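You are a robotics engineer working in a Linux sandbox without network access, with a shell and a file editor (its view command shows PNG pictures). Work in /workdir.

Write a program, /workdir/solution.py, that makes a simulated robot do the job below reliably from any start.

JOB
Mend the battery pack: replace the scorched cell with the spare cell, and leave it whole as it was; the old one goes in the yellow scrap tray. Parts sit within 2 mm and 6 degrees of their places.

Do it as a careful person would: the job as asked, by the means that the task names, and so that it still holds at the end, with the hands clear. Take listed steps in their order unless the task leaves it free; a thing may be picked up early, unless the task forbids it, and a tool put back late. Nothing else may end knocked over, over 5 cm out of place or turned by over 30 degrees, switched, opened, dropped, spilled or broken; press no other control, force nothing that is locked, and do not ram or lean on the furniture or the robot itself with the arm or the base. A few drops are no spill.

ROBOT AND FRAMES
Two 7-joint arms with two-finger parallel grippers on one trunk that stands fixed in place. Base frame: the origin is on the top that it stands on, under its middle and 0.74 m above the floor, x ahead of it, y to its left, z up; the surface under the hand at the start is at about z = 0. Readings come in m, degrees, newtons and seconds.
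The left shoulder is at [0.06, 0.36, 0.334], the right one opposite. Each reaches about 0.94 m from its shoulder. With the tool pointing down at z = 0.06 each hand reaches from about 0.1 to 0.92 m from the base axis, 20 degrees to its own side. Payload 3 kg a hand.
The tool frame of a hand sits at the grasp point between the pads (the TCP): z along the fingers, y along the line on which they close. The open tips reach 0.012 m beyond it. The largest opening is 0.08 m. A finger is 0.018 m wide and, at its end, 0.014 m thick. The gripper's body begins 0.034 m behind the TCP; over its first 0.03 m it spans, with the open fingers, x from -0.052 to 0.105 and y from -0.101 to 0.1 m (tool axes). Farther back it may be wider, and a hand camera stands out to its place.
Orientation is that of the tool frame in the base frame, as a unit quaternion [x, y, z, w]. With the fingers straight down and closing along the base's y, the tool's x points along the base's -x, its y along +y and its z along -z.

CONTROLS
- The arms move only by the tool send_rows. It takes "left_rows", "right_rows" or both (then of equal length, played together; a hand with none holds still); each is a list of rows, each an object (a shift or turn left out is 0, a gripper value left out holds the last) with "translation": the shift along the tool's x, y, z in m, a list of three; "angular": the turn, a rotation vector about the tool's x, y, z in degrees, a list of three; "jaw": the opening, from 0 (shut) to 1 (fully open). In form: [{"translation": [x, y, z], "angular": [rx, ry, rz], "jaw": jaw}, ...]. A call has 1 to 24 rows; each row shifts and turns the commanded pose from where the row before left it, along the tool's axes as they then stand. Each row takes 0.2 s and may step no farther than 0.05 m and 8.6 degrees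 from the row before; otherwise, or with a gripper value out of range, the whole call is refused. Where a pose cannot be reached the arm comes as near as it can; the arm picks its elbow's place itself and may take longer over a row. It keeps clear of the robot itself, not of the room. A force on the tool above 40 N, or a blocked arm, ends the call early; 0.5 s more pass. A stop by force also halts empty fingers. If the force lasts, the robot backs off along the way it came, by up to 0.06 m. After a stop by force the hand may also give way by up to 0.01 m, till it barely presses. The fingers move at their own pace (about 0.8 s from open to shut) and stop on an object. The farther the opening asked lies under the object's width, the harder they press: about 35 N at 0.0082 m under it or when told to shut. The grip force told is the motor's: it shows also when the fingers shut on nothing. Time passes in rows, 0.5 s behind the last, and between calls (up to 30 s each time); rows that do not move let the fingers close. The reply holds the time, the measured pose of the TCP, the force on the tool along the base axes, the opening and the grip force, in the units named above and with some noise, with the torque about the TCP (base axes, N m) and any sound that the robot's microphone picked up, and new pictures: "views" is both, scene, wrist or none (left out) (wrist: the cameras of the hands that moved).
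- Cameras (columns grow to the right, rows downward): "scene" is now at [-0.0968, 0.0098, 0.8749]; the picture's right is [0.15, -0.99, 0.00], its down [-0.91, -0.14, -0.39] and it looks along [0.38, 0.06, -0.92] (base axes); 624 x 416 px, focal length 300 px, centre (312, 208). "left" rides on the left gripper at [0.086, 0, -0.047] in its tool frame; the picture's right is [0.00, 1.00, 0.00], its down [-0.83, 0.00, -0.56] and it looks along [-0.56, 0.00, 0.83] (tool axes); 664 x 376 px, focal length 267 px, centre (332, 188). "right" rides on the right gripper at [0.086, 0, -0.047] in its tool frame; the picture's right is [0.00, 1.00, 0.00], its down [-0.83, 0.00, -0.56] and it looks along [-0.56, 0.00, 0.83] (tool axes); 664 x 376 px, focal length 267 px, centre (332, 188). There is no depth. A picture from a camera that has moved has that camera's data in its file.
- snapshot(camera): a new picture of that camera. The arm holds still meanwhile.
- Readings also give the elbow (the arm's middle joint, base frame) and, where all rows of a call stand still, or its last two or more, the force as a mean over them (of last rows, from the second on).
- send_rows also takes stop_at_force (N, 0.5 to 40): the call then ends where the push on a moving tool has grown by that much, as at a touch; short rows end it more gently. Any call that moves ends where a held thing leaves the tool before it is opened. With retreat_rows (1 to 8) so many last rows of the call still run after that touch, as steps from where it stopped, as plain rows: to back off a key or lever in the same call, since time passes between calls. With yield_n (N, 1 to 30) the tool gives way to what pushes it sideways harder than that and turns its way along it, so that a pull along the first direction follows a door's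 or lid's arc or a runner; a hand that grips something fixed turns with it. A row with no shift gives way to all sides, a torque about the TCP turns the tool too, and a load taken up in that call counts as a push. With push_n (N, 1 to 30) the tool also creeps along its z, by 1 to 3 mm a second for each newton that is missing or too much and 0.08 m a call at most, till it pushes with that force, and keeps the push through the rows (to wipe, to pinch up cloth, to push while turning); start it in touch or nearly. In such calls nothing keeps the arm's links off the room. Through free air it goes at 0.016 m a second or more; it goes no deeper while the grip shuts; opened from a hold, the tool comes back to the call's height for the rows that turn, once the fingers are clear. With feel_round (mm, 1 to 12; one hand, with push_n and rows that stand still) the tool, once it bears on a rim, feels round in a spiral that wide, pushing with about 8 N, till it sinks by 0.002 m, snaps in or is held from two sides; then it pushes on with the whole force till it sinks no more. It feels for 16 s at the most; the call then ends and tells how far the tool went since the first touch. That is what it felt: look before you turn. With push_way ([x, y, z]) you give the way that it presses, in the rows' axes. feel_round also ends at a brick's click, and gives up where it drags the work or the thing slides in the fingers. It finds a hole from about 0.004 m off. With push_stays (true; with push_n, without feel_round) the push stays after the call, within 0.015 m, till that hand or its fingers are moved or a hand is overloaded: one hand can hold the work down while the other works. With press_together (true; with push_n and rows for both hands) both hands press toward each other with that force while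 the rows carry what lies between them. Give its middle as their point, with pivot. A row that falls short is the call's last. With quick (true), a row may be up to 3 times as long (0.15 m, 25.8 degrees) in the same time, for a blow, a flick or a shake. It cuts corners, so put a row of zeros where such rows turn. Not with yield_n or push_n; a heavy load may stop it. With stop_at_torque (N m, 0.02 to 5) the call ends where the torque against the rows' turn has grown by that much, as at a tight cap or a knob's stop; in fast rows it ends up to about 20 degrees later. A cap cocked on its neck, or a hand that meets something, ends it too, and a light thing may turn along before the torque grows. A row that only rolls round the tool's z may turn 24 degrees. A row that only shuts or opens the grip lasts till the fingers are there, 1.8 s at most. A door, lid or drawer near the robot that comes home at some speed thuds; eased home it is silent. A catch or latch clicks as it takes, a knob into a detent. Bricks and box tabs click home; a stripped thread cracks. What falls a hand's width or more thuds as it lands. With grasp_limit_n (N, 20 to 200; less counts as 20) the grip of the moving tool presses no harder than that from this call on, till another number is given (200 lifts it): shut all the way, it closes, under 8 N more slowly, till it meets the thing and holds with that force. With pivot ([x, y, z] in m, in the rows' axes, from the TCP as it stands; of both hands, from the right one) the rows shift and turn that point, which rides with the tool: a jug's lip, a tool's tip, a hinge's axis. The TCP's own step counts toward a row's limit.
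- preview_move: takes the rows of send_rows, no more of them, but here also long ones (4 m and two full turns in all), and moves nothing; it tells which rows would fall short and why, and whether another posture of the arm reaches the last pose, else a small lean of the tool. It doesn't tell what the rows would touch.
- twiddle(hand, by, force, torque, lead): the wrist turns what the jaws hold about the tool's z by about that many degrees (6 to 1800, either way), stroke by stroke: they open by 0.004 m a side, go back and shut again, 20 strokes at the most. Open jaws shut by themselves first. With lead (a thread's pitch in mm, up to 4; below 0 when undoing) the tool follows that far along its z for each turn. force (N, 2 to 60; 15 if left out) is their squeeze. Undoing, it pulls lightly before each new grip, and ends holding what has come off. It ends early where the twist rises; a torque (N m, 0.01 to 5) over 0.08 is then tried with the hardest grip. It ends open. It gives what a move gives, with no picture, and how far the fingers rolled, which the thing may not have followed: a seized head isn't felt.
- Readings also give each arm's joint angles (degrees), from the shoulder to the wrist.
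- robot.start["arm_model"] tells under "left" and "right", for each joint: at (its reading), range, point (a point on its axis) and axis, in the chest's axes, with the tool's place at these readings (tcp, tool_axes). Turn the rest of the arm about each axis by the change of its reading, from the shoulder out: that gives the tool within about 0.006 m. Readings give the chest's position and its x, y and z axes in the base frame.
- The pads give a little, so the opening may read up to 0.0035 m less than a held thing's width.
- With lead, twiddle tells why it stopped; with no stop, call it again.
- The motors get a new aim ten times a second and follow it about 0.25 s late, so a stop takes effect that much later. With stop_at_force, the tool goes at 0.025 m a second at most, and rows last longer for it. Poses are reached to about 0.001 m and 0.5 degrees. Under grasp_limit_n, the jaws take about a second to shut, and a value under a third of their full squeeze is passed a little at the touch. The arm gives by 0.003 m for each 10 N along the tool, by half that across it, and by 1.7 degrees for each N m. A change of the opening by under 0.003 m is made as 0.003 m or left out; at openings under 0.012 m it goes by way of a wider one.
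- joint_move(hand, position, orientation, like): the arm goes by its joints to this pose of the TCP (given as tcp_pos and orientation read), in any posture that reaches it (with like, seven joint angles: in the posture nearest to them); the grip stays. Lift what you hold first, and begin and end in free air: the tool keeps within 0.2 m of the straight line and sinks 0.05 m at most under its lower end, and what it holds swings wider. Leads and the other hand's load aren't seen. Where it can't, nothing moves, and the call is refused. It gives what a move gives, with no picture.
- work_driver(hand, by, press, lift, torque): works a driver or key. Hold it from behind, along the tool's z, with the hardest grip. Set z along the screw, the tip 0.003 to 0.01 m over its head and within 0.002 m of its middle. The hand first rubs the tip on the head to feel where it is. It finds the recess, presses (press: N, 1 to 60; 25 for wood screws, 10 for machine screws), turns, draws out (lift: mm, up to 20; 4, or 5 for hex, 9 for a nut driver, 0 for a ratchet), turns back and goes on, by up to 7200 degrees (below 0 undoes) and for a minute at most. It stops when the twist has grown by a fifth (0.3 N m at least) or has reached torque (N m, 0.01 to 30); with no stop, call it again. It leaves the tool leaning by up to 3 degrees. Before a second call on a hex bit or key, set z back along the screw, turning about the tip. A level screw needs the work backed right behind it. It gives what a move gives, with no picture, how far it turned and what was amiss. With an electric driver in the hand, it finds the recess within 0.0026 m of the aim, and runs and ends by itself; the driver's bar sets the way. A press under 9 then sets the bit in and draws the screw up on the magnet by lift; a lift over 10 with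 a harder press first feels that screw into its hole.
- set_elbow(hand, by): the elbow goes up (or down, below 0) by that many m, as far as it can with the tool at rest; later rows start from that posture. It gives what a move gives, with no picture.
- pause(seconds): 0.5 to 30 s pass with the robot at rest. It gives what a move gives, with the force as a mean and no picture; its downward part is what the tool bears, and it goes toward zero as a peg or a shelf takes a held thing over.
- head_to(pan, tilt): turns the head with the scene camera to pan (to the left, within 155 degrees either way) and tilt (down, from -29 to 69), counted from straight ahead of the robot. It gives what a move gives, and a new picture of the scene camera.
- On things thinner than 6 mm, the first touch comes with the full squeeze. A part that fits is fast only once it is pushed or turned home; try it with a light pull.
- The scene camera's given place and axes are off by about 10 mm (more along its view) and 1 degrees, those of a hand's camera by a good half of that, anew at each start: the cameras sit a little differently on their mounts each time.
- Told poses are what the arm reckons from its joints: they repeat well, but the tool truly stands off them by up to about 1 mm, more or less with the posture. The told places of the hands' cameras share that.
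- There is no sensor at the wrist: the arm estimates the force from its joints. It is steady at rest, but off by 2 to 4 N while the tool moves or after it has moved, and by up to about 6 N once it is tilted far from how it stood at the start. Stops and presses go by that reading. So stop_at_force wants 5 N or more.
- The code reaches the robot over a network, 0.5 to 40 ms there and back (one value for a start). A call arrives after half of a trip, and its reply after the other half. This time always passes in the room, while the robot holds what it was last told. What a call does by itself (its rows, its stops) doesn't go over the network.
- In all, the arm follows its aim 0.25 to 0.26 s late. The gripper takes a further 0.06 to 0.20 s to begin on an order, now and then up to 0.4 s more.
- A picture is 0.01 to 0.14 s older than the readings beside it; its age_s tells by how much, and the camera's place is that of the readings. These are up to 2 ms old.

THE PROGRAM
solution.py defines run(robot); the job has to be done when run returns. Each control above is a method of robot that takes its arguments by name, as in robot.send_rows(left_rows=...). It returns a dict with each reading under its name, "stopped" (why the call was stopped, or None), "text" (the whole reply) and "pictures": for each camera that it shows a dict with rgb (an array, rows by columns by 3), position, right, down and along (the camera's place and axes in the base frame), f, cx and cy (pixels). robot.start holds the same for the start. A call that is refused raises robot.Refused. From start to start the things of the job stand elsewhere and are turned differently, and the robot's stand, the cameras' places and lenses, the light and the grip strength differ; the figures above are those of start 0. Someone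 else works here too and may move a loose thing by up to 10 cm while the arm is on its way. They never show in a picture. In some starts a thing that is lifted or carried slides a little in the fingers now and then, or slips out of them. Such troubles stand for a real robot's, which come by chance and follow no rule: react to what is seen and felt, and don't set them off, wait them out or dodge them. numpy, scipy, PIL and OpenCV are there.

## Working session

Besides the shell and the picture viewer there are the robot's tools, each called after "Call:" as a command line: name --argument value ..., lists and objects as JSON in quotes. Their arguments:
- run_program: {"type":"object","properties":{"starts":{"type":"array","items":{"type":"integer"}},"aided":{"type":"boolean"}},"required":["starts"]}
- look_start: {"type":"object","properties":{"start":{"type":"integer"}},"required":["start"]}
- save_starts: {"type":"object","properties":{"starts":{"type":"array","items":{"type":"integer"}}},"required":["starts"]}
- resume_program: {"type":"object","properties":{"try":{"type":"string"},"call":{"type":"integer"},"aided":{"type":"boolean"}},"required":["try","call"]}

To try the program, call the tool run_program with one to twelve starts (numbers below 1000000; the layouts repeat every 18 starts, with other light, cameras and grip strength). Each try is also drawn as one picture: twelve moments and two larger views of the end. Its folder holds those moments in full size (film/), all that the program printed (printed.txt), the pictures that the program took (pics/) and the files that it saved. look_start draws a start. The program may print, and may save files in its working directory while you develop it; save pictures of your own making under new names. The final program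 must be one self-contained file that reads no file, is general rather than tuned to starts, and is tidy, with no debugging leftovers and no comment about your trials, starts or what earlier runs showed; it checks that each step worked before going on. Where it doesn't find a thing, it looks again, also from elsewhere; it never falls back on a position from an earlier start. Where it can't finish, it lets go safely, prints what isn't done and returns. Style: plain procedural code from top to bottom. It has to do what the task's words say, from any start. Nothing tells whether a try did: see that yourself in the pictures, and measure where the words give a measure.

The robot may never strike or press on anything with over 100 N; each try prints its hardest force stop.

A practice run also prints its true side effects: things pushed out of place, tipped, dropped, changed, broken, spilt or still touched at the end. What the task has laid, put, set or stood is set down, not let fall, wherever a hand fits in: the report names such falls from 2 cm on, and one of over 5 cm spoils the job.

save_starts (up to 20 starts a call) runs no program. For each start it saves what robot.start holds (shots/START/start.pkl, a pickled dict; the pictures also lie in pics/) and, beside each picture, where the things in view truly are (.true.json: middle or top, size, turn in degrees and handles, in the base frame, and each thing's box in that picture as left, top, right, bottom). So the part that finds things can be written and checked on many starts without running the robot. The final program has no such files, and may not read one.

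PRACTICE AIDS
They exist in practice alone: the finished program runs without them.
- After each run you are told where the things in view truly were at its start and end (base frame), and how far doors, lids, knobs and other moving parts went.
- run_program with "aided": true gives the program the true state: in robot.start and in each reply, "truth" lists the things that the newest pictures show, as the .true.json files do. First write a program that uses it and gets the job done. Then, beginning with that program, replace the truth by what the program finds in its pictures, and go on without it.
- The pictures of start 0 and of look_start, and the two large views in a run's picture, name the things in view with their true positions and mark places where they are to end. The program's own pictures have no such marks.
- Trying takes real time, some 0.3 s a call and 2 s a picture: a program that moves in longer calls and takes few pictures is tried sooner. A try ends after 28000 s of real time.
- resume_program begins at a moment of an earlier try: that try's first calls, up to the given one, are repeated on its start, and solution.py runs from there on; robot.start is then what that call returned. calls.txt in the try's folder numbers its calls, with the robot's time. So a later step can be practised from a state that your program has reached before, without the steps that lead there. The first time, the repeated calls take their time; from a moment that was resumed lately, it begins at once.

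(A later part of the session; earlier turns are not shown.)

```bash
cd /workdir && ls runs/024_start66 runs/024_start66/film | head -40; cut -c1-230 runs/024_start66/log.txt | head -150
```

```text
runs/024_start66:
calls.txt
film
film.png
log.txt
pics
printed.txt
shots.pkl
solution.py

runs/024_start66/film:
00_0s.png
01_22s.png
02_47s.png
03_63s.png
04_81s.png
05_99s.png
06_124s.png
07_150s.png
08_179s.png
09_212s.png
10_264s.png
11_305s.png
[   0.0] STEP look_round
[   8.1] leaflet (0.4200 0.2150 0.0000 -93.1) 0.83 [8.6 1.9 0.0 | 0.0 0.0 0.9]
[   8.1] see #0 right survey : pack q 1.00 (0.2794 0.0738 -0.0006 -113.2)  err [3.0 3.8 -1.1 | 0.3 -0.4 -0.2] tilt 0 
[   8.1] see #0 right survey : spare q 0.93 (0.2082 -0.2159 0.0039 -152.5)  err [0.7 4.0 3.9 | 0.0 0.0 0.5] tilt 0 
[   8.1] see #0 right survey : tray q 0.63 (0.3125 0.3300 0.0000 -79.0)   
[  16.5] view right (0.2720 0.0758 0.0010 -113.5) 0.86
[  20.0] view right (0.2730 0.0825 0.0004 -113.7) 0.96
[  22.5] view right (0.2765 0.0833 0.0007 -113.3) 0.95
[  25.0] view right (0.2791 0.0815 0.0007 -113.4) 0.96
[  28.6] view right (0.2785 0.0749 0.0004 -113.5) 1.00
[  28.6] mount right [2.2 -3.0 -1.9 | 0.2 0.1 0.5] [(10, np.float32(0.26)), (10, np.float32(-0.55))]
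[  28.6] see #5 right calibrate : pack q 0.91 (0.2757 0.0787 0.0000 -113.8) d [-2.9 -5.2 0.0 | 0.0 0.0 -0.6] err [-0.1 -1.5 -0.5 | 0.0 0.0 -0.8] tilt 0 
[  38.5] view left (0.2741 0.0756 0.0035 -113.5) 0.98
[  42.0] view left (0.2782 0.0768 0.0043 -113.5) 0.93
[  44.7] view left (0.2784 0.0781 0.0036 -113.7) 0.99
[  47.4] view left (0.2777 0.0807 0.0035 -113.5) 1.00
[  50.6] view left (0.2735 0.0796 0.0040 -113.7) 1.00
[  50.6] mount left [-4.1 -1.0 2.7 | 0.5 0.4 -0.0] [(8, np.float32(0.46)), (10, np.float32(-0.85))]
[  50.6] see #10 left calibrate : pack q 0.96 (0.2757 0.0781 0.0000 -113.3) d [0.5 0.3 0.0 | 0.0 0.0 0.5] err [0.4 -1.2 -0.5 | 0.0 0.0 -0.3] tilt 0 
[  58.1] leaflet (0.4175 0.2200 0.0000 -93.9) 0.83 [3.8 -1.0 0.0 | 0.0 0.0 0.1]
[  58.1] see #11 right survey : pack q 0.99 (0.2747 0.0769 -0.0000 -113.6)  err [1.9 -1.6 -0.5 | 0.0 -0.0 -0.6] tilt 0 
[  58.1] see #11 right survey : spare q 0.92 (0.2020 -0.2140 0.0001 -153.4)  err [5.3 -0.5 0.1 | 0.0 -0.0 -0.4] tilt 0 
[  58.1] see #11 right survey : tray q 0.63 (0.3125 0.3350 0.0000 -74.6)   
[  58.1] STEP take_cover_off
[  58.1] pull right (0.1214 0.0000 0.0220 -180.0) (0.0220 0.0000 0.0250 0.0) 0.014
[  63.2] see #12 right above pack : pack q 0.99 (0.2764 0.0781 0.0001 -113.9) d [-1.8 1.0 0.1 | 0.0 -0.1 -0.3] err [0.2 -0.6 -0.4 | 0.0 -0.1 -0.9] tilt 0 
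[  65.3] see #13 right close pack : pack q 0.89 (0.2766 0.0781 -0.0003 -113.9) d [-0.1 0.2 -0.3 | 0.0 -0.1 0.0] err [0.0 -0.4 -0.8 | 0.0 -0.1 -0.9] tilt 0 
[  70.4] grip right pack 0.0337 31.1 [-0.4  0.3  0.9] (0.2276 -0.0327 0.0224 66.1)
[  75.8] see #14 left above pack : pack q 0.96 (0.2745 0.0778 -0.0004 -113.9) d [1.1 -1.8 -0.4 | -0.0 -0.4 -0.0] err [0.7 -1.3 -0.9 | -0.0 -0.4 0.1] tilt 0 
[  77.5] see #15 left close pack : pack q 0.97 (0.2746 0.0782 -0.0000 -113.9) d [-0.3 -0.1 -0.0 | -0.0 -0.3 0.0] err [0.3 -1.4 -0.5 | -0.0 -0.3 0.1] tilt 0 
[  82.1] grip left pack 0.0337 30.5 [-1.6 -2.7  1.9] (0.2660 0.0578 0.0247 -113.9)
[  83.2] holding down (0.2274 -0.0325 0.0224 66.3) [-1.6 -3.9 16.6]
[  84.1] pulling (0.2660 0.0582 0.0250 -113.8) [-1.7 -3.5 -5.4] [-0.7 -2.9 15.3]
[  85.1]    >> send_rows heard: pop
[  85.1] pulling (0.2659 0.0581 0.0285 -113.9) [-2.1 -2.4 -1. ] [-0.3  1.9 13.5]
[ 100.3] see #16 left carry cover : cover q 0.63 (0.3689 -0.1427 0.0239 -114.7) d [2.3 0.0 -16.3 | -0.0 -6.7 -0.8] err [1.1 -0.8 -0.6 | -0.1 -6.8 -0.7] tilt 8 MOVED
[ 104.9]    >> send_rows stopped in row 14 (left hand): the force on the tool changed by as much as was asked; the commanded pose now lies on the row's line, as far along as the tool got
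[ 104.9] set down cover (0.3615 -0.1619 0.0358 -113.0) goal (0.3610 -0.1620 0.0304 -113.1) [ 0.6 -1.2  2.5] True
[ 106.8] TROUBLE the cover met something on the way down
[ 106.8] STEP take_cover_off
[ 109.6] see #17 left carry cover : cover q 0.91 (0.4488 -0.1603 0.0391 -113.6) d [0.7 -0.1 -0.4 | -0.2 -0.7 0.1] err [0.8 -1.0 -0.4 | -0.2 -0.7 -0.6] tilt 2 
[ 114.3] set down cover (0.4402 -0.1816 0.0306 -113.0) goal (0.4411 -0.1817 0.0305 -113.1) [-1.1 -2.2  0.9] False
[ 124.4] leaflet (0.4175 0.2200 0.0000 -93.9) 0.84 [3.8 -1.0 0.0 | 0.0 0.0 0.1]
[ 124.4] see #18 right survey : pack q 0.72 (0.3007 -0.1274 0.0003 -109.4)  err [2.7 -3.7 -0.2 | 0.0 -0.0 -0.4] tilt 0 
[ 124.4] see #18 right survey : cover q 0.92 (0.4456 -0.1632 -0.0004 -113.6)  err [4.6 -2.8 -0.9 | 0.0 0.0 -0.6] tilt 0 
[ 124.4] see #18 right survey : spare q 0.91 (0.2021 -0.2137 0.0002 -153.2)  err [5.2 -0.7 0.2 | 0.0 -0.0 -0.2] tilt 0 
[ 124.4] see #18 right survey : tray q 0.64 (0.3125 0.3350 0.0000 -74.6)   
[ 124.4] move aside spare left (0.0000 0.0000 0.0155 0.0) to (0.1700 -0.2200 0.0000 -153.2) 0.014
[ 134.9] see #19 left above spare : spare q 0.73 (0.2057 -0.2133 -0.0000 -153.2) d [-3.4 1.3 -0.0 | -0.0 -0.0 -0.0] err [1.8 0.5 -0.0 | -0.0 -0.0 -0.2] tilt 0 
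[ 136.6] see #20 left close spare : spare q 0.88 (0.2056 -0.2128 0.0000 -153.3) d [-0.1 -0.5 0.0 | 0.0 -0.0 -0.1] err [1.6 0.1 0.0 | 0.0 -0.0 -0.3] tilt 0 
[ 142.0] grip left spare 0.017 31.1 [-1.   0.5  1.8] (0.2052 -0.2130 0.0145 -153.2)
[ 145.3] see #21 left carry spare : spare q 0.88 (0.1689 -0.2201 0.0400 -153.4) d [0.6 -0.0 -0.1 | 0.0 -0.9 -0.1] err [1.9 -0.8 0.0 | 0.0 -0.8 -0.4] tilt 2 
[ 149.9] set down spare (0.1706 -0.2200 0.0149 -153.2) goal (0.1699 -0.2201 0.0146 -152.9) [-2.3 -0.2  2.2] False
[ 153.0] STEP take_board_off
[ 153.0] move aside board left (0.0000 0.0000 0.0132 0.0) to (0.2500 -0.0600 0.0000 -109.4) 0.014
[ 155.2] see #22 left above board : pack q 0.92 (0.3038 -0.1259 0.0001 -109.2) d [-2.4 2.5 0.1 | 0.3 -0.0 0.2] err [0.3 -1.1 -0.4 | 0.3 -0.0 -0.2] tilt 0 
[ 158.6] see #23 left close board : pack q 0.84 (0.3033 -0.1258 -0.0002 -109.2) d [0.1 -0.4 -0.2 | 0.4 0.0 0.1] err [0.4 -1.7 -0.7 | 0.4 0.0 -0.2] tilt 0 
[ 163.8] grip left board 0.015 31.0 [0.1 2.2 1.1] (0.3032 -0.1259 0.0344 -109.4)
[ 166.8] see #24 left carry board : board q 0.91 (0.2496 -0.0594 0.0378 -109.7) d [-0.2 -0.7 -1.6 | 0.0 -0.6 -0.5] err [0.8 -1.2 -0.7 | 0.0 -0.6 -0.7] tilt 0 
[ 171.5] set down board (0.2506 -0.0606 0.0149 -109.0) goal (0.2507 -0.0607 0.0150 -109.1) [-1.3  0.8  2.1] False
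[ 174.7] STEP scrap_old_cell
[ 176.5] see #25 left above pack : pack q 0.75 (0.3036 -0.1241 0.0006 -109.1) d [-1.7 -0.1 0.6 | -0.0 -0.1 0.0] err [-1.7 -1.0 0.1 | -0.0 -0.1 -0.1] tilt 0 
[ 176.5] blue shares [1. 0. 1.]
[ 176.5] plan scorched right (0.0000 0.0000 0.0178 -180.0) (0.3125 0.3350 0.0040 -74.6) 0.028
[ 185.2] see #26 right above scorched : pack q 0.81 (0.3028 -0.1244 0.0002 -109.7) d [0.6 -0.6 0.2 | -0.0 -0.2 -0.5] err [-1.1 -1.6 -0.3 | -0.0 -0.2 -0.7] tilt 0 
[ 187.4] see #27 right close scorched : pack q 0.71 (0.3029 -0.1245 -0.0001 -109.7) d [0.1 0.0 -0.1 | -0.0 -0.2 -0.0] err [-1.1 -1.6 -0.6 | -0.0 -0.2 -0.7] tilt 0 
[ 192.9] grip right scorched 0.017 31.4 [-0.2  0.1  2.1] (0.3037 -0.1245 0.0206 70.2)
[ 199.6] see #28 right carry scorched : scorched q 0.90 (0.3098 0.3355 0.0415 -74.8) d [-0.8 -1.2 0.9 | 0.1 -1.1 -0.5] err [-1.1 -2.0 0.5 | 0.2 -1.2 -0.8] tilt 6 
[ 199.6] see #28 right carry scorched : tray q 0.50 (0.3100 0.3375 0.0000 -74.6) d [-3.1 -1.7 0.0 | 0.0 0.0 0.0] err [-1.1 -1.8 -0.5 | 0.0 0.0 -1.6] tilt 0 
[ 200.7] see #29 right carry scorched : scorched q 0.88 (0.3103 0.3370 0.0396 -74.8) d [-0.2 0.1 0.0 | -0.0 0.0 -0.0] err [-0.7 -2.6 0.6 | -0.1 -0.1 -0.8] tilt 6 
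[ 205.1] set down scorched (0.3125 0.3363 0.0215 105.5) goal (0.3122 0.3369 0.0206 105.7) [-0.5  0.1  0.3] False
[ 207.9] in tray 0.92 0.61 (0.0003 -0.0010 0.0032 -0.4)
[ 207.9] STEP put_spare_in
[ 207.9] plan spare left (0.0000 0.0000 0.0155 0.0) (0.3029 -0.1244 0.0030 -109.7) 0.014
[ 217.4] see #31 left above spare : spare q 0.90 (0.1704 -0.2186 0.0000 -153.5) d [-0.4 -1.3 0.0 | -0.0 -0.0 -0.1] err [1.3 -1.1 0.0 | -0.0 -0.0 -0.5] tilt 8 
[ 219.0] see #32 left close spare : spare q 0.87 (0.1707 -0.2187 0.0002 -153.7) d [-0.3 0.2 0.2 | 0.0 -0.1 -0.2] err [1.0 -0.9 0.2 | 0.0 -0.1 -0.7] tilt 8 
[ 224.5] grip left spare 0.017 31.2 [-2.6  1.1  3. ] (0.1711 -0.2187 0.0153 -153.8)
[ 228.1] see #33 left carry spare : spare q 0.73 (0.2588 -0.0551 0.0402 -109.7) d [0.1 -0.3 -0.2 | 0.0 -1.1 0.1] err [1.4 -0.8 0.2 | -0.2 -1.1 -0.7] tilt 8 
[ 228.1] see #33 left carry spare : pack q 0.58 (0.3017 -0.1257 -0.0002 -109.5) d [1.7 -0.7 -0.2 | -0.0 0.1 0.2] err [1.1 -1.0 -0.7 | -0.0 0.1 -0.5] tilt 0 
[ 235.8] laid in [0.5 -0.1 0.1 | -0.1 0.0 -0.1] [-2.4  0.3  1.3] False
[ 238.6] see #34 left check spare : pack q 0.83 (0.3021 -0.1242 0.0004 -109.5) d [-1.6 -0.2 0.4 | -0.0 -0.1 0.0] err [-0.4 -1.1 -0.1 | -0.0 -0.1 -0.5] tilt 0 
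[ 238.6] sits spare 0.73 [0.3 -0.5 0.0 | 0.0 0.0 -0.1] [0.0003 0.0005 0.    ]
[ 238.6] see #34 left check spare : spare q 0.73 (0.3016 -0.1243 0.0030 -109.6) d [0.3 -0.5 0.0 | 0.0 0.0 -0.1] err [0.7 -1.3 -0.0 | 0.0 0.0 -0.6] tilt 11 
[ 238.6] STEP put_board_on
[ 238.6] plan board left (0.0000 0.0000 0.0132 0.0) (0.3021 -0.1242 0.0210 -109.5) 0.028
[ 243.0] see #35 left above board : board q 0.94 (0.2503 -0.0599 -0.0001 -109.2) d [-0.1 0.3 -0.1 | -0.0 -0.0 0.1] err [0.5 -1.6 -0.6 | -0.0 -0.0 -0.2] tilt 0 
[ 244.7] see #36 left close board : board q 0.99 (0.2502 -0.0597 -0.0000 -109.2) d [-0.1 -0.1 -0.0 | -0.0 -0.1 -0.0] err [0.3 -1.8 -0.5 | -0.0 -0.1 -0.2] tilt 0 
[ 250.1] grip left board 0.0146 30.9 [-1.5  0.6  1.3] (0.2506 -0.0590 0.0133 -109.4)
[ 253.0] see #37 left carry board : board q 0.87 (0.2572 -0.0552 0.0377 -109.7) d [0.3 -0.3 -2.6 | 0.0 -0.2 -0.5] err [0.4 -0.7 -0.8 | 0.1 -0.3 -0.7] tilt 0 
[ 253.0] see #37 left carry board : pack q 0.70 (0.3022 -0.1257 -0.0011 -109.5) d [1.4 0.6 -1.1 | -0.1 0.1 -0.1] err [0.9 -0.5 -1.6 | -0.1 0.1 -0.5] tilt 0 
[ 258.9] laid in [0.5 0.2 -0.1 | -0.1 -0.3 0.1] [-1.7 -1.5  0.3] False
[ 261.3] see #38 left check board : pack q 0.93 (0.3021 -0.1249 0.0001 -109.6) d [-0.7 -0.4 0.1 | -0.4 -0.1 -0.1] err [0.2 -0.9 -0.4 | -0.4 -0.1 -0.6] tilt 0 
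[ 261.3] sits board 0.83 [0.0 0.2 0.0 | 0.0 0.0 -0.0] [0.     0.0002 0.    ]
[ 261.3] see #38 left check board : board q 0.83 (0.3024 -0.1250 0.0210 -109.6) d [0.0 0.2 0.0 | 0.0 0.0 -0.0] err [0.6 -1.5 -0.5 | 0.0 0.0 -0.6] tilt 0 
[ 261.3] STEP put_cover_on
[ 261.3] plan cover left (0.0000 0.0000 0.0170 0.0) (0.3022 -0.1250 0.0080 -109.6) 0.028
[ 265.1] see #39 left above cover : cover q 0.96 (0.4488 -0.1594 -0.0006 -113.5) d [-4.7 1.4 -0.6 | -0.0 0.1 0.0] err [-0.1 -1.4 -1.1 | -0.0 0.1 -0.5] tilt 0 
[ 266.7] see #40 left close cover : cover q 0.97 (0.4487 -0.1599 -0.0005 -113.6) d [0.5 0.1 -0.5 | -0.0 -0.2 -0.1] err [0.4 -1.3 -1.0 | -0.0 -0.2 -0.6] tilt 0 
[ 272.3] grip left cover 0.0337 31.2 [-1.2 -1.5  2.9] (0.4485 -0.1598 0.0174 -113.5)
[ 277.6] see #41 left carry cover : cover q 0.68 (0.2574 -0.0554 0.0396 -109.6) d [0.0 -0.7 -0.3 | 0.1 -0.4 -0.0] err [0.9 -1.4 0.1 | 0.3 -0.3 -0.6] tilt 0 
[ 277.6] see #41 left carry cover : pack q 0.76 (0.3028 -0.1258 -0.0007 -109.1) d [0.6 0.8 -0.7 | -0.1 -0.0 0.5] err [0.8 0.0 -1.2 | -0.1 -0.0 -0.1] tilt 0 
[ 288.9]    >> send_rows stopped in row 10 (left hand): the force on the tool changed by as much as was asked; the commanded pose now lies on the row's line, as far along as the tool got
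[ 288.9] led in [3.0 -0.4 9.0 | 0.1 0.0 -0.1] True
[ 289.8] press (0.3020 -0.1289 0.0266 -109.1) [-0.9  2.6  9.6]
[ 290.8] press (0.3020 -0.1290 0.0265 -109.1) [-1.8  4.3 14.7]
[ 291.7] press (0.3021 -0.1292 0.0264 -109.1) [-2.3  5.3 17. ]
[ 292.6] press (0.3021 -0.1293 0.0264 -109.1) [-2.8  6.3 19.6]
[ 293.5] press (0.3022 -0.1294 0.0266 -109.1) [-3.2  7.3 22.1]
[ 294.4] press (0.3022 -0.1295 0.0265 -109.1) [-4.1  5.9 23.9]
[ 295.3] press (0.3023 -0.1296 0.0265 -109.1) [-4.7  6.7 26.4]
[ 296.3] press (0.3024 -0.1297 0.0264 -109.1) [-4.9  7.4 28.1]
[ 297.2]    >> send_rows heard: snap
[ 297.2] press (0.3021 -0.1291 0.0253 -109.1) [-5.   9.8 29.8]
[ 301.1] see #42 left check cover : pack q 0.97 (0.3017 -0.1290 0.0002 -109.3) d [3.4 -0.0 0.2 | -0.0 -0.2 -0.1] err [0.4 -1.3 -0.3 | -0.0 -0.2 -0.3] tilt 0 
[ 301.1] sits cover 0.75 [0.1 0.0 0.0 | 0.0 0.0 0.0] [0.0001 0.     0.    ]
[ 301.1] see #42 left check cover : cover q 0.75 (0.3017 -0.1290 0.0080 -109.3) d [0.1 0.0 0.0 | 0.0 0.0 0.0] err [0.4 -1.3 -0.5 | 0.0 0.0 -0.3] tilt 0 
[ 301.1] STEP put_pack_back
[ 305.4] DONE
```

View /workdir/runs/024_start66/film.png

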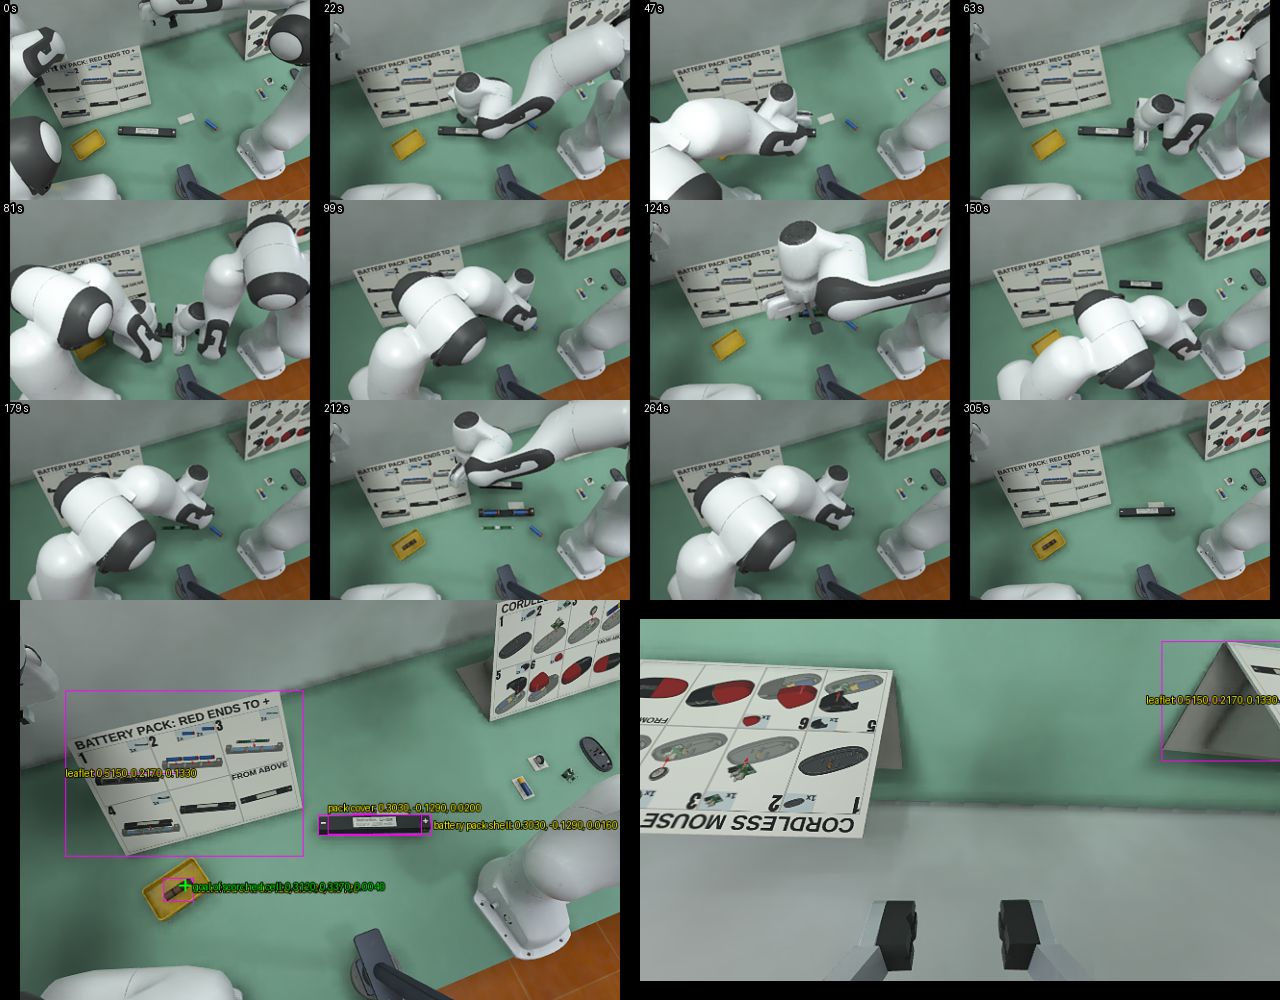

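```bash
cd /workdir && ls runs/024_start66/pics | grep png | sed -n 12,22p; cat runs/024_start66/calls.txt | sed -n 40,75p | cut -c1-200
```

```text
033_left.png
036_left.png
038_left.png
044_right.png
048_right.png
050_right.png
059_left.png
061_left.png
081_left.png
088_left.png
100_right.png
40 65.3 s snapshot
41 66.6 s send_rows
42 69.3 s send_rows
43 70.4 s send_rows
44 71.5 s send_rows
45 73.4 s joint_move
46 75.8 s joint_move
47 75.8 s snapshot
48 77.5 s send_rows
49 77.5 s snapshot
50 78.7 s send_rows
51 81.2 s send_rows
52 82.1 s send_rows
53 83.2 s send_rows
54 84.1 s send_rows
55 85.1 s send_rows
56 86.0 s send_rows
57 86.9 s send_rows
58 89.0 s send_rows
59 91.1 s joint_move
60 93.2 s joint_move
61 94.9 s send_rows
62 97.7 s joint_move
63 99.2 s joint_move
64 100.3 s joint_move
65 100.3 s snapshot
66 101.6 s send_rows
67 104.9 s send_rows
68 106.8 s send_rows
69 107.8 s send_rows
70 109.6 s send_rows
71 109.6 s snapshot
72 110.6 s send_rows
73 114.3 s send_rows
74 115.2 s send_rows
75 116.9 s send_rows
```

```bash
cd /workdir && python3 -c "
from PIL import Image
fs=['runs/024_start66/pics/061_left.png','runs/024_start66/pics/081_left.png','runs/024_start66/pics/088_left.png','runs/024_start66/film/05_99s.png']
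ims=[Image.open(f).convert('RGB') for f in fs]
W=Image.new('RGB',(1328,800))
for i,im in enumerate(ims): W.paste(im,((i%2)*664,(i//2)*380))
W.save('v/a1.png')
"; cat runs/024_start66/printed.txt | head -30
```

```text
 100 see #16 left carry cover : cover q 0.63 (0.3689 -0.1427 0.023 |  106 T cover met something on the way down |  305 DONE
```

View /workdir/v/a1.png

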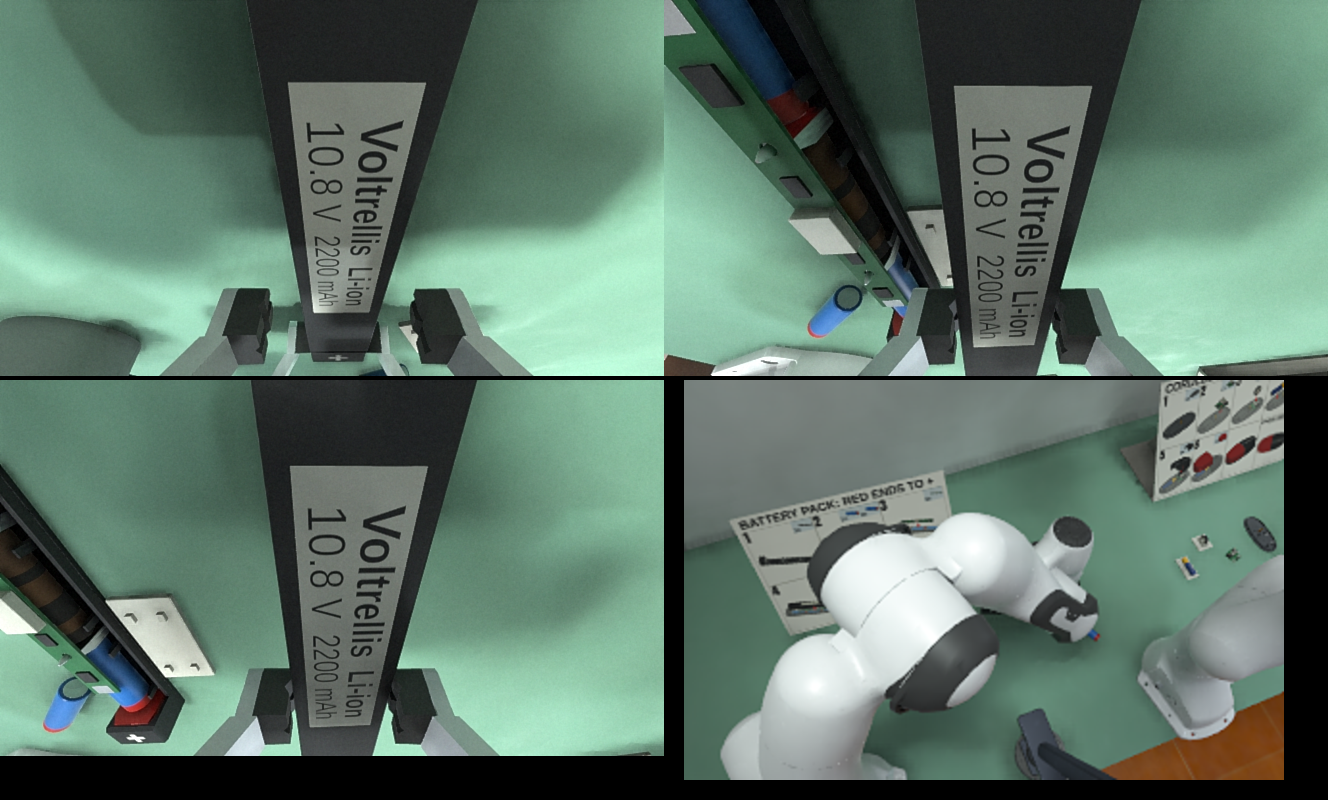

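```bash
cd /workdir && for s in 67 70 74; do echo == $s; grep -n -B7 -A8 "RETRY" runs/024_start$s/log.txt | cut -c1-215 | sed 's/; the commanded pose.*//' ; done
```

```text
== 67
93-[ 278.6] see #40 right above cover : cover q 0.88 (0.3908 0.3011 -0.0001 -102.5) d [-0.8 0.2 -0.1 | -0.0 0.1 -0.1] err [-0.3 0.7 -0.6 | -0.0 0.1 -0.5] tilt 0 
94-[ 280.2] see #41 right close cover : cover q 0.92 (0.3905 0.3006 0.0000 -102.5) d [0.5 -0.2 0.0 | -0.0 0.0 0.0] err [0.2 0.6 -0.5 | -0.0 0.0 -0.5] tilt 0 
95-[ 286.0] grip right cover 0.0335 39.0 [-0.1  1.3 -1.5] (0.3910 0.3005 0.0171 -102.6)
96-[ 290.4] see #42 right carry cover : cover q 0.65 (0.3086 0.1371 0.0400 -102.8) d [-2.3 1.1 0.4 | -0.2 1.4 0.1] err [-2.2 0.1 0.5 | -0.4 1.3 0.2] tilt 0 
97-[ 290.4] see #42 right carry cover : pack q 0.75 (0.2322 0.1011 -0.0002 -102.8) d [0.0 -0.4 -0.2 | -0.0 0.2 0.0] err [0.1 -0.8 -0.7 | -0.0 0.2 0.2] tilt 0 
98-[ 300.7]    >> send_rows stopped in row 6 (right hand): the force on the tool changed by as much as was asked
99-[ 300.7] led in [2.1 0.3 19.2 | 0.4 -0.6 0.3] True
100:[ 300.7] RETRY put in cover
101-[ 303.9] see #43 right carry cover : cover q 0.67 (0.3063 0.1307 0.0385 -103.6) d [3.4 0.2 -0.6 | -0.0 -4.6 -0.4] err [1.2 0.6 0.0 | -0.4 -3.9 -0.6] tilt 4 
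102-[ 303.9] see #43 right carry cover : pack q 0.04 (0.2353 0.1114 0.0000 -105.3) d [-10.8 0.8 0.0 | 0.0 -0.0 -2.5] err [27.2 -16.3 -0.5 | 0.0 -0.0 7.7] tilt 0 
103-[ 303.9] TROUBLE the pack is not where it was
104-[ 303.9] STEP put_cover_on
105-[ 309.4] see #44 right carry cover : cover q 0.74 (0.1499 0.1398 0.0402 -103.7) d [-0.3 -0.0 0.2 | -0.0 0.3 -0.1] err [0.2 -0.0 -0.3 | 0.0 0.3 -0.7] tilt 0 
106-[ 314.2] set down cover (0.1489 0.1408 0.0180 -103.3) goal (0.1492 0.1401 0.0172 -103.3) [-1.3  1.6  0.8] False
107-[ 324.1] leaflet (0.5225 0.0650 0.0000 -91.6) 0.71 None
108-[ 324.1] see #45 right survey : pack q 0.90 (0.2603 0.1292 -0.0004 -112.6)  err [1.2 1.8 -0.9 | -0.0 -0.1 -0.6] tilt 0 
== 70
82-[ 227.6] plan cover left (0.0000 0.0000 0.0170 0.0) (0.2943 -0.0226 0.0080 -109.1) 0.028
83-[ 232.2] see #34 left above cover : cover q 0.94 (0.2299 0.0400 -0.0001 -109.2) d [0.2 0.2 -0.1 | -0.0 0.1 0.2] err [0.0 -0.1 -0.6 | -0.0 0.1 -0.2] tilt 0 
84-[ 233.8] see #35 left close cover : cover q 1.00 (0.2298 0.0397 -0.0007 -109.2) d [0.2 0.1 -0.7 | -0.0 -0.2 0.0] err [0.3 -0.1 -1.2 | -0.0 -0.2 -0.2] tilt 0 
85-[ 238.9] grip left cover 0.0334 30.9 [ 0.2 -0.4  0.2] (0.2296 0.0396 0.0166 -109.4)
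86-[ 241.9] see #36 left carry cover : cover q 0.59 (0.2483 0.0460 0.0394 -109.2) d [-0.1 -0.4 -0.2 | 0.2 -0.2 0.0] err [1.2 -0.3 -0.1 | 0.1 -0.1 -0.2] tilt 0 
87-[ 241.9] see #36 left carry cover : pack q 0.80 (0.2947 -0.0234 -0.0005 -109.1) d [0.6 0.7 -0.5 | 0.0 -0.0 0.0] err [1.4 0.2 -1.0 | 0.0 -0.0 -0.1] tilt 0 
88-[ 249.3]    >> send_rows stopped in row 5 (left hand): the force on the tool changed by as much as was asked
89:[ 249.3] RETRY put in cover
90-[ 251.9] see #37 left carry cover : cover q 0.68 (0.2498 0.0444 0.0396 -109.3) d [0.7 -0.2 -0.7 | 0.1 0.1 -0.1] err [1.0 -0.9 -0.9 | -0.2 0.5 -0.3] tilt 0 
91-[ 251.9] see #37 left carry cover : pack q 0.82 (0.2940 -0.0243 -0.0002 -108.9) d [1.1 -0.4 -0.2 | 0.0 0.2 0.2] err [1.2 0.4 -0.7 | 0.0 0.2 0.1] tilt 0 
92-[ 262.9] led in [2.9 0.8 8.6 | 0.1 0.5 0.4] False
93-[ 263.8] press (0.2942 -0.0274 0.0259 -108.6) [0.1 1.3 4.5]
94-[ 264.8] press (0.2942 -0.0276 0.0259 -108.7) [-1.   2.9 10.1]
95-[ 265.7] press (0.2942 -0.0277 0.0258 -108.6) [ 0.2  3.5 14.7]
96-[ 266.6] press (0.2941 -0.0278 0.0258 -108.6) [-0.2  4.3 17.2]
97-[ 267.5] press (0.2941 -0.0279 0.0256 -108.6) [-0.9  5.2 19.6]
== 74
70-[ 209.6] see #30 right above board : board q 0.93 (0.1703 0.1203 0.0001 -127.2) d [-0.4 0.0 0.1 | -0.0 -0.0 0.2] err [0.4 0.6 -0.4 | -0.0 -0.0 -0.2] tilt 0 
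71-[ 211.3] see #31 right close board : board q 0.98 (0.1701 0.1200 0.0001 -127.2) d [0.3 0.1 0.1 | -0.0 -0.0 0.0] err [0.7 0.7 -0.4 | -0.0 -0.0 -0.2] tilt 0 
72-[ 217.0] grip right board 0.015 34.6 [ 1.4 -0.2  1.5] (0.1703 0.1194 0.0131 -127.0)
73-[ 220.9] see #32 right carry board : board q 0.85 (0.2275 0.1713 0.0391 -127.2) d [-0.1 1.3 -0.2 | -0.0 -0.1 0.4] err [0.8 0.1 -0.4 | 0.2 -0.2 -0.2] tilt 0 
74-[ 220.9] see #32 right carry board : pack q 0.61 (0.2479 0.0914 -0.0006 -127.4) d [0.6 1.2 -0.6 | -0.1 0.2 0.4] err [0.7 1.7 -1.1 | -0.1 0.2 0.6] tilt 0 
75-[ 226.0]    >> send_rows stopped in row 4 (right hand): the force on the tool changed by as much as was asked
76-[ 226.0] laid in [-0.1 0.4 -6.8 | -0.1 -0.1 -0.1] [ 1.  -0.2 -0.2] True
77:[ 226.0] RETRY put in board
78-[ 228.9] see #33 right carry board : board q 0.84 (0.2267 0.1704 0.0404 -127.3) d [0.0 -0.1 -0.0 | -0.0 -0.1 0.0] err [0.6 0.1 -0.1 | -0.3 0.1 0.7] tilt 1 
79-[ 228.9] see #33 right carry board : pack q 0.59 (0.2480 0.0920 -0.0002 -127.4) d [-0.6 -0.3 -0.2 | -0.0 0.0 -0.0] err [0.2 1.4 -0.7 | -0.0 0.0 0.6] tilt 0 
80-[ 234.5] laid in [0.1 -0.4 -0.6 | -0.1 -0.1 0.3] [ 1.9  0.2 -0.5] False
81-[ 237.1] see #34 right check board : pack q 0.94 (0.2476 0.0922 0.0004 -127.5) d [0.1 -0.5 0.4 | -0.3 -0.0 -0.1] err [0.2 0.9 -0.1 | -0.3 -0.0 0.5] tilt 0 
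82-[ 237.1] sits board 0.87 [0.2 0.2 0.0 | 0.0 0.0 -0.2] [0.0002 0.0004 0.    ]
83-[ 237.1] see #34 right check board : board q 0.87 (0.2477 0.0919 0.0210 -127.7) d [0.2 0.2 0.0 | 0.0 0.0 -0.2] err [1.0 0.4 -0.5 | 0.0 0.0 0.3] tilt 0 
84-[ 237.1] STEP put_cover_on
85-[ 237.1] plan cover right (0.0000 0.0000 0.0170 0.0) (0.2477 0.0922 0.0080 -127.5) 0.028
86-[ 247.0] see #35 right above cover : cover q 1.00 (0.3494 -0.0596 0.0002 -57.3) d [-0.6 -0.3 0.2 | 0.0 0.3 0.3] err [0.2 -0.8 -0.3 | 0.0 0.3 0.7] tilt 0 
87-[ 248.6] see #36 right close cover : cover q 0.99 (0.3494 -0.0600 -0.0003 -57.3) d [0.2 -0.2 -0.3 | -0.0 0.2 0.0] err [0.5 -1.0 -0.8 | -0.0 0.2 0.7] tilt 0 
88-[ 254.3] grip right cover 0.0335 34.9 [0.5 0.5 0. ] (0.3497 -0.0601 0.0168 -57.2)
89-[ 264.7] see #37 right carry cover : cover q 0.68 (0.2275 0.1708 0.0398 -127.6) d [-0.2 0.8 0.2 | -0.0 0.0 0.0] err [1.3 0.3 0.3 | -0.1 -0.1 0.4] tilt 0 
90-[ 264.7] see #37 right carry cover : pack q 0.68 (0.2482 0.0916 -0.0000 -127.1) d [0.2 0.8 -0.0 | -0.0 0.0 0.3] err [0.4 1.8 -0.5 | -0.0 0.0 0.9] tilt 0 
91-[ 274.6]    >> send_rows stopped in row 4 (right hand): the force on the tool changed by as much as was asked
92-[ 274.6] led in [3.7 -0.4 19.9 | -0.2 -0.2 -0.1] True
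93:[ 274.6] RETRY put in cover
94-[ 278.0] see #38 right carry cover : cover q 0.69 (0.2259 0.1705 0.0407 -127.0) d [-0.2 -0.2 -0.1 | 0.0 -0.2 0.2] err [0.5 0.3 0.2 | 0.2 0.1 0.0] tilt 0 
95-[ 278.0] see #38 right carry cover : pack q 0.66 (0.2461 0.0893 0.0001 -127.4) d [3.1 -0.3 0.1 | 0.0 0.0 -0.2] err [0.5 0.5 -0.4 | 0.0 0.0 0.6] tilt 0 
96-[ 289.9] led in [2.8 0.3 9.4 | 0.1 0.1 0.2] False
97-[ 290.9] press (0.2439 0.0869 0.0259 -127.3) [ 1.2 -0.8  6.2]
98-[ 291.8] press (0.2438 0.0872 0.0261 -127.3) [ 0.9 -1.3  8.8]
99-[ 292.7] press (0.2437 0.0873 0.0260 -127.3) [ 1.5 -1.8 13.5]
100-[ 293.6] press (0.2438 0.0873 0.0259 -127.3) [-0.3 -1.3 15.5]
101-[ 294.6] press (0.2439 0.0874 0.0257 -127.3) [-0.9 -2.2 17.7]
```

```bash
cd /workdir && sed -n '/STEP scrap_old/,/STEP put_spare/p' runs/024_start76/log.txt | cut -c1-215 | sed 's/; the commanded pose.*//' | grep -v "survey" | head -70; grep -h "TROUBLE\|RETRY" runs/024_start76/log.txt
```

```text
[ 146.5] STEP scrap_old_cell
[ 148.1] see #20 right above pack : pack q 0.83 (0.2772 0.0809 0.0000 -96.0) d [-0.9 0.2 0.0 | 0.0 0.1 -0.2] err [0.2 -0.8 -0.5 | 0.0 0.1 0.0] tilt 0 
[ 148.1] blue shares [1. 0. 1.]
[ 148.1] move aside scorched right (0.0000 0.0000 0.0178 -180.0) to (0.1300 0.2000 0.0000 -51.0) 0.008
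[ 183.8] see #21 right above scorched : pack q 0.86 (0.2768 0.0800 0.0004 -96.0) d [0.9 -0.2 0.4 | -0.0 0.1 -0.0] err [1.1 -1.1 -0.1 | -0.0 0.1 0.0] tilt 0 
[ 185.8] see #22 right close scorched : pack q 0.69 (0.2768 0.0804 -0.0001 -96.0) d [-0.4 -0.1 -0.1 | 0.0 0.1 -0.0] err [0.8 -1.1 -0.6 | 0.0 0.1 -0.0] tilt 0 
[ 191.0] grip right scorched 0.0166 36.7 [-1.3 -0.7  2.6] (0.2769 0.0809 0.0207 84.1)
[ 194.5] see #23 right carry scorched : scorched q 0.76 (0.1281 0.2004 0.0407 -51.2) d [-1.1 -0.8 0.9 | 0.0 -0.4 -0.1] err [-0.1 -1.1 0.7 | -0.2 -0.4 -0.2] tilt 3 
[ 199.2] set down scorched (0.1311 0.2000 0.0180 129.4) goal (0.1311 0.2000 0.0168 129.3) [-1.3 -0.8  1.1] False
[ 202.1] plan scorched right (0.0150 0.0000 0.0203 0.0) (0.2048 0.2897 0.0040 21.2) 0.008
[ 204.2] route right (0.1303 0.2002 0.0861 129.4) (0.1395 0.1883 0.0850 -50.8) 4 0.4 cpu
[ 211.0] see #24 right above scorched : scorched q 0.86 (0.1269 0.1975 -0.0003 -50.8) d [-0.0 -4.0 -0.3 | -0.0 0.0 -0.0] err [0.3 -0.4 -0.3 | -0.0 0.0 0.2] tilt 30 
[ 212.5] see #25 right close scorched : scorched q 0.84 (0.1266 0.1973 -0.0001 -50.7) d [-0.0 -0.4 -0.1 | -0.0 0.0 0.1] err [0.3 -0.8 -0.1 | -0.0 0.0 0.3] tilt 30 
[ 217.2] grip right scorched 0.0169 37.4 [-0.3 -2.2  0.6] (0.1358 0.1860 0.0202 -50.7)
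[ 219.5] route right (0.1357 0.1860 0.0601 -50.6) (0.2187 0.2951 0.0602 21.2) 4 0.4 cpu
[ 224.9] see #26 right carry scorched : scorched q 0.52 (0.2055 0.2899 0.0425 21.1) d [0.3 0.3 2.2 | -0.0 -5.0 -0.0] err [0.4 -0.2 2.5 | 0.2 -4.9 0.1] tilt 38 
[ 224.9] see #26 right carry scorched : tray q 0.52 (0.2100 0.3075 0.0000 -96.6) d [-0.4 2.5 0.0 | 0.0 0.0 2.2] err [-0.6 0.9 -0.5 | 0.0 0.0 0.4] tilt 0 
[ 226.4] see #27 right carry scorched : scorched q 0.61 (0.2085 0.2898 0.0411 23.4) d [0.2 -0.6 0.6 | 0.0 -0.5 0.1] err [0.4 -0.4 3.1 | 0.1 -0.6 -0.6] tilt 38 
[ 230.5]    >> send_rows stopped in row 13 (right hand): the force on the tool changed by as much as was asked
[ 230.5] set down scorched (0.2222 0.2959 0.0256 23.5) goal (0.2222 0.2961 0.0200 23.4) [ 0.3 -1.9  1.3] True
[ 232.4] TROUBLE the scorched met something on the way down
[ 232.4] STEP scrap_old_cell
[ 233.3] route right (0.2220 0.2958 0.0562 23.5) (0.1447 0.1745 0.0560 -21.5) 6 0.5 cpu
[ 240.5] see #28 right carry scorched : scorched q 0.72 (0.1294 0.1797 0.0386 -21.5) d [-0.0 -0.4 -1.2 | 0.0 0.4 0.1] err [-0.4 -0.5 2.6 | -0.2 0.1 0.5] tilt 37 
[ 244.7]    >> send_rows stopped in row 14 (right hand): the force on the tool changed by as much as was asked
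[ 244.7] set down scorched (0.1454 0.1751 0.0216 -21.5) goal (0.1447 0.1749 0.0173 -21.6) [-0.5 -2.8  1.7] True
[ 246.8] TROUBLE the scorched met something on the way down
[ 246.8] STEP scrap_old_cell
[ 249.5] see #29 right carry scorched : scorched q 0.70 (0.1300 0.0998 0.0388 -21.7) d [-0.4 0.5 -1.2 | -0.0 1.5 -0.2] err [-0.8 -0.6 1.8 | 0.0 1.5 0.3] tilt 37 
[ 253.8]    >> send_rows stopped in row 15 (right hand): the force on the tool changed by as much as was asked
[ 253.8] set down scorched (0.1447 0.0942 0.0210 -21.7) goal (0.1445 0.0946 0.0190 -21.3) [-0.8 -1.3  2. ] True
[ 260.2] leaflet (0.4150 0.0800 0.0000 -93.1) 0.85 [2.2 -2.5 0.0 | 0.0 0.0 -0.1]
[ 260.2] plan scorched right (0.0000 0.0000 0.0178 -90.0) (0.1952 0.2501 0.0040 -105.4) 0.014
[ 268.9] see #31 right above scorched : scorched q 0.69 (0.1301 0.0988 0.0001 -22.0) d [0.8 0.5 0.1 | -0.0 0.0 0.2] err [-0.4 -1.4 0.1 | -0.0 0.0 0.0] tilt 38 
[ 270.5] see #32 right close scorched : scorched q 0.34 (0.1304 0.1002 -0.0004 -17.2) d [-0.3 1.3 -0.4 | 0.0 -0.0 4.8] err [-0.7 -0.1 -0.4 | 0.0 -0.0 4.8] tilt 38 
[ 275.9] grip right scorched 0.0634 37.1 [-0.1  0.8  1.3] (0.1296 0.0989 0.0183 -111.8)
[ 282.5] see #33 right carry scorched : scorched q 0.91 (0.1994 0.2633 0.0408 -105.6) d [-14.3 0.4 0.6 | -0.0 -0.4 -0.0] err [-13.7 -0.4 0.8 | 0.1 0.1 0.4] tilt 36 MOVED
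[ 282.5] see #33 right carry scorched : tray q 0.44 (0.2025 0.2675 0.0000 -105.4) d [-0.7 2.4 0.0 | 0.0 0.0 0.0] err [0.1 1.6 -0.5 | 0.0 0.0 -0.4] tilt 0 
[ 283.6] see #34 right carry scorched : scorched q 0.89 (0.1982 0.2502 0.0404 -105.6) d [-0.0 0.0 -0.2 | -0.0 0.1 0.0] err [-13.8 0.4 0.4 | 0.1 0.2 0.4] tilt 36 
[ 286.4]    >> send_rows stopped in row 7 (right hand): the force on the tool changed by as much as was asked
[ 286.4] set down scorched (0.1936 0.2375 0.0435 164.6) goal (0.1935 0.2369 0.0218 164.8) [-1.5  0.   1.3] True
[ 287.5] TROUBLE the scorched met something on the way down
[ 287.5] STEP scrap_old_cell
[ 290.1] see #35 right carry scorched : scorched q 0.97 (0.3097 0.3204 0.0397 -85.7) d [-0.3 0.1 -0.1 | -0.0 0.0 0.0] err [-13.5 -0.3 0.7 | -0.2 0.2 0.3] tilt 36 
[ 294.7] set down scorched (0.3106 0.3053 0.0184 -175.6) goal (0.3104 0.3059 0.0179 -175.4) [0.6 0.5 3. ] False
[ 303.1] leaflet (0.4175 0.0825 0.0000 -93.1) 0.85 [-0.4 -0.2 0.0 | 0.0 0.0 -0.1]
[ 303.1] plan scorched right (0.0000 0.0000 0.0178 -180.0) (0.1952 0.2501 0.0040 -15.4) 0.014
[ 310.8] see #37 right above scorched : scorched q 0.85 (0.3111 0.3052 -0.0001 -85.9) d [-0.5 0.0 -0.1 | -0.0 -0.0 0.2] err [0.7 -1.0 -0.1 | -0.0 -0.0 0.1] tilt 32 
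[ 312.3] see #38 right close scorched : scorched q 0.90 (0.3110 0.3055 0.0002 -86.0) d [-0.2 -0.1 0.2 | -0.0 -0.0 -0.1] err [0.5 -1.1 0.2 | -0.0 -0.0 0.0] tilt 32 
[ 317.2] grip right scorched 0.0166 37.0 [1.1 0.1 2.6] (0.3110 0.3051 0.0188 94.1)
[ 321.4] see #39 right carry scorched : scorched q 0.76 (0.1941 0.2498 0.0407 -15.8) d [-0.5 -0.6 0.6 | 0.0 -0.7 -0.1] err [0.1 -0.2 0.7 | 0.1 -0.3 -0.8] tilt 35 
[ 321.4] see #39 right carry scorched : tray q 0.56 (0.2025 0.2675 0.0000 -105.4) d [-0.7 2.4 0.0 | 0.0 0.0 0.0] err [0.1 1.6 -0.5 | 0.0 0.0 -0.4] tilt 0 
[ 322.7] see #40 right carry scorched : scorched q 0.77 (0.1974 0.2505 0.0403 -15.4) d [-0.3 -0.0 -0.0 | -0.0 0.2 0.0] err [-0.5 -0.7 0.3 | -0.1 0.4 -0.4] tilt 35 
[ 327.2] set down scorched (0.1989 0.2502 0.0231 164.8) goal (0.1992 0.2504 0.0222 164.8) [-0.4 -0.8  1.9] False
[ 330.0] in tray 0.55 0.63 (0.0183 -0.0014 0.0045 -89.8)
[ 330.0] STEP put_spare_in
[ 232.4] TROUBLE the scorched met something on the way down
[ 246.8] TROUBLE the scorched met something on the way down
[ 287.5] TROUBLE the scorched met something on the way down
[ 377.8] TROUBLE the board has moved
```

```bash
cd /workdir && cat src/x_play.py src/x_set.py; ls runs | tr '\n' ' '; cat runs/022_start0/log.txt | cut -c1-200 | tail -40; cat runs/023_start0/log.txt | cut -c1-200 | tail -30
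```

```text
def run(robot):
    import pickle
    s = pickle.load(open("/workdir/runs/020_start67/shots.pkl", "rb"))[59]["state"]
    state.clear()
    state.update(robot=robot, reply=robot.start, sounds=[], margin=MARGINS[1], chance=np.random.default_rng(0), failed=[], scrapped=True, width=0.034)
    state.update(s)
    state["aim"] = {hand: tool(hand) for hand in HANDS}
    hand, name = "right", "cover"
    rel = lambda: V(inverse(state["at"]["pack"]) @ tool(hand) @ state["in hand"])
    rise(hand, 0.057)
    def side():
        view = side_view(hand, name, state["at"]["pack"], inverse(state["in hand"]))
        before = state["at"]["pack"]
        measure("pack", carry_and_look(hand, name, view, True))
        print("pack moved", V(inverse(before) @ state["at"]["pack"]), "in hand", V(state["in hand"] @ flat(0,0,0,0))[:22])
    side()
    for z, d in ((0.024, 0.004), (0.024, -0.004), (0.012, 0.004), (0.012, -0.004)):
        g = state["at"]["pack"] @ shift(z=z) @ inverse(state["in hand"])
        carry(hand, name, g)
        aim = top = shift(z=0.034 - z) @ g
        for _ in range(4):
            straight(hand, aim, 0.01)
            print("  settle", rel())
            aim = top @ inverse(tool(hand)) @ state["aim"][hand]
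        ok = lower(hand, 0.034 - z)
        print("down", ok, rel())
        if ok:
            way = state["at"]["pack"][:3, 0] * d
            follow(hand, shift(*way) @ state["aim"][hand], [1] * 6)
            print("pushed", rel(), reading(hand, "force"))
        rise(hand, 0.057, 0.005)
        side()


def run(robot):
    state.clear()
    state.update(robot=robot, reply=robot.start, sounds=[], margin=MARGINS[0], chance=np.random.default_rng(0), failed=[], calibrated=set(HANDS), at={})
    state["aim"] = {hand: tool(hand) for hand in HANDS}
    state["leaflet"] = flat(0.42, 0.06, 0, -90)
    for hand in HANDS:
        rise(hand, 0.34, 0.03)
    rng = np.random.default_rng(1)
    res = {}
    n = 0
    for hand in HANDS:
      k = 0
      while k < 9:
        goal = downward(rng.uniform(0.2, 0.33), rng.uniform(-0.05, 0.1), 0.07, rng.uniform(-130, -60) + 180 * rng.integers(2))
        if any(posture(hand, goal @ shift(*o), (0, 0.04)) is None for o in ((0,0),(-0.03,0.04),(-0.03,-0.04))):
            continue
        k += 1
        for how in ("none", "settle", "stage1", "stage.6", "stage.6x2"):
            travel(hand, shift(z=0.04) @ goal @ shift(-0.03, 0.04 * rng.choice([-1, 1])))
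            travel(hand, shift(z=0.03) @ goal)
            top = shift(z=0.015) @ goal
            if how == "none":
                straight(hand, top)
            elif how == "settle":
                settle(hand, top)
            else:
                gain = 1 if how == "stage1" else 0.6
                fix = np.zeros(6)
                for h in (0.009, 0.006, 0.003, 0) if how != "stage.6x2" else (0.008, 0.004, 0):
                    want = shift(z=h) @ top
                    straight(hand, want @ twist(fix))
                    E = inverse(want) @ tool(hand)
                    fix -= gain * np.append(E[:3, 3], Rotation.from_matrix(E[:3, :3]).as_rotvec())
            lower(hand, 0.015)
            E = inverse(goal) @ tool(hand)
            res.setdefault(how, []).append(np.append(E[:3, 3] * 1000, np.degrees(Rotation.from_matrix(E[:3, :3]).as_rotvec())))
    for how, v in res.items():
        print(how, "rms", np.sqrt(np.mean(np.square(v), 0)).round(2), "max", np.abs(v).max(0).round(1))
002_start0 003_start0 004_start0 005_start0 006_start0 007_start0 008_start0 009_start13 009_start5 010_start13 011_start13 012_start0 013_start0 014_start1 014_start2 014_start3 014_start4 014_start5 014_start6 014_start7 014_start8 014_start9 015_start1 015_start2 015_start3 015_start4 015_start5 015_start6 015_start7 015_start8 015_start9 018_start0 018_start10 018_start11 019_start11 020_start66 020_start67 020_start68 020_start69 020_start70 020_start71 020_start73 020_start74 020_start75 020_start76 020_start77 020_start78 021_start67 022_start0 023_start0 024_start66 024_start67 024_start68 024_start70 024_start73 024_start74 024_start75 024_start76 cat: runs/022_start0/log.txt: No such file or directory
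cat: runs/023_start0/log.txt: No such file or directory
```

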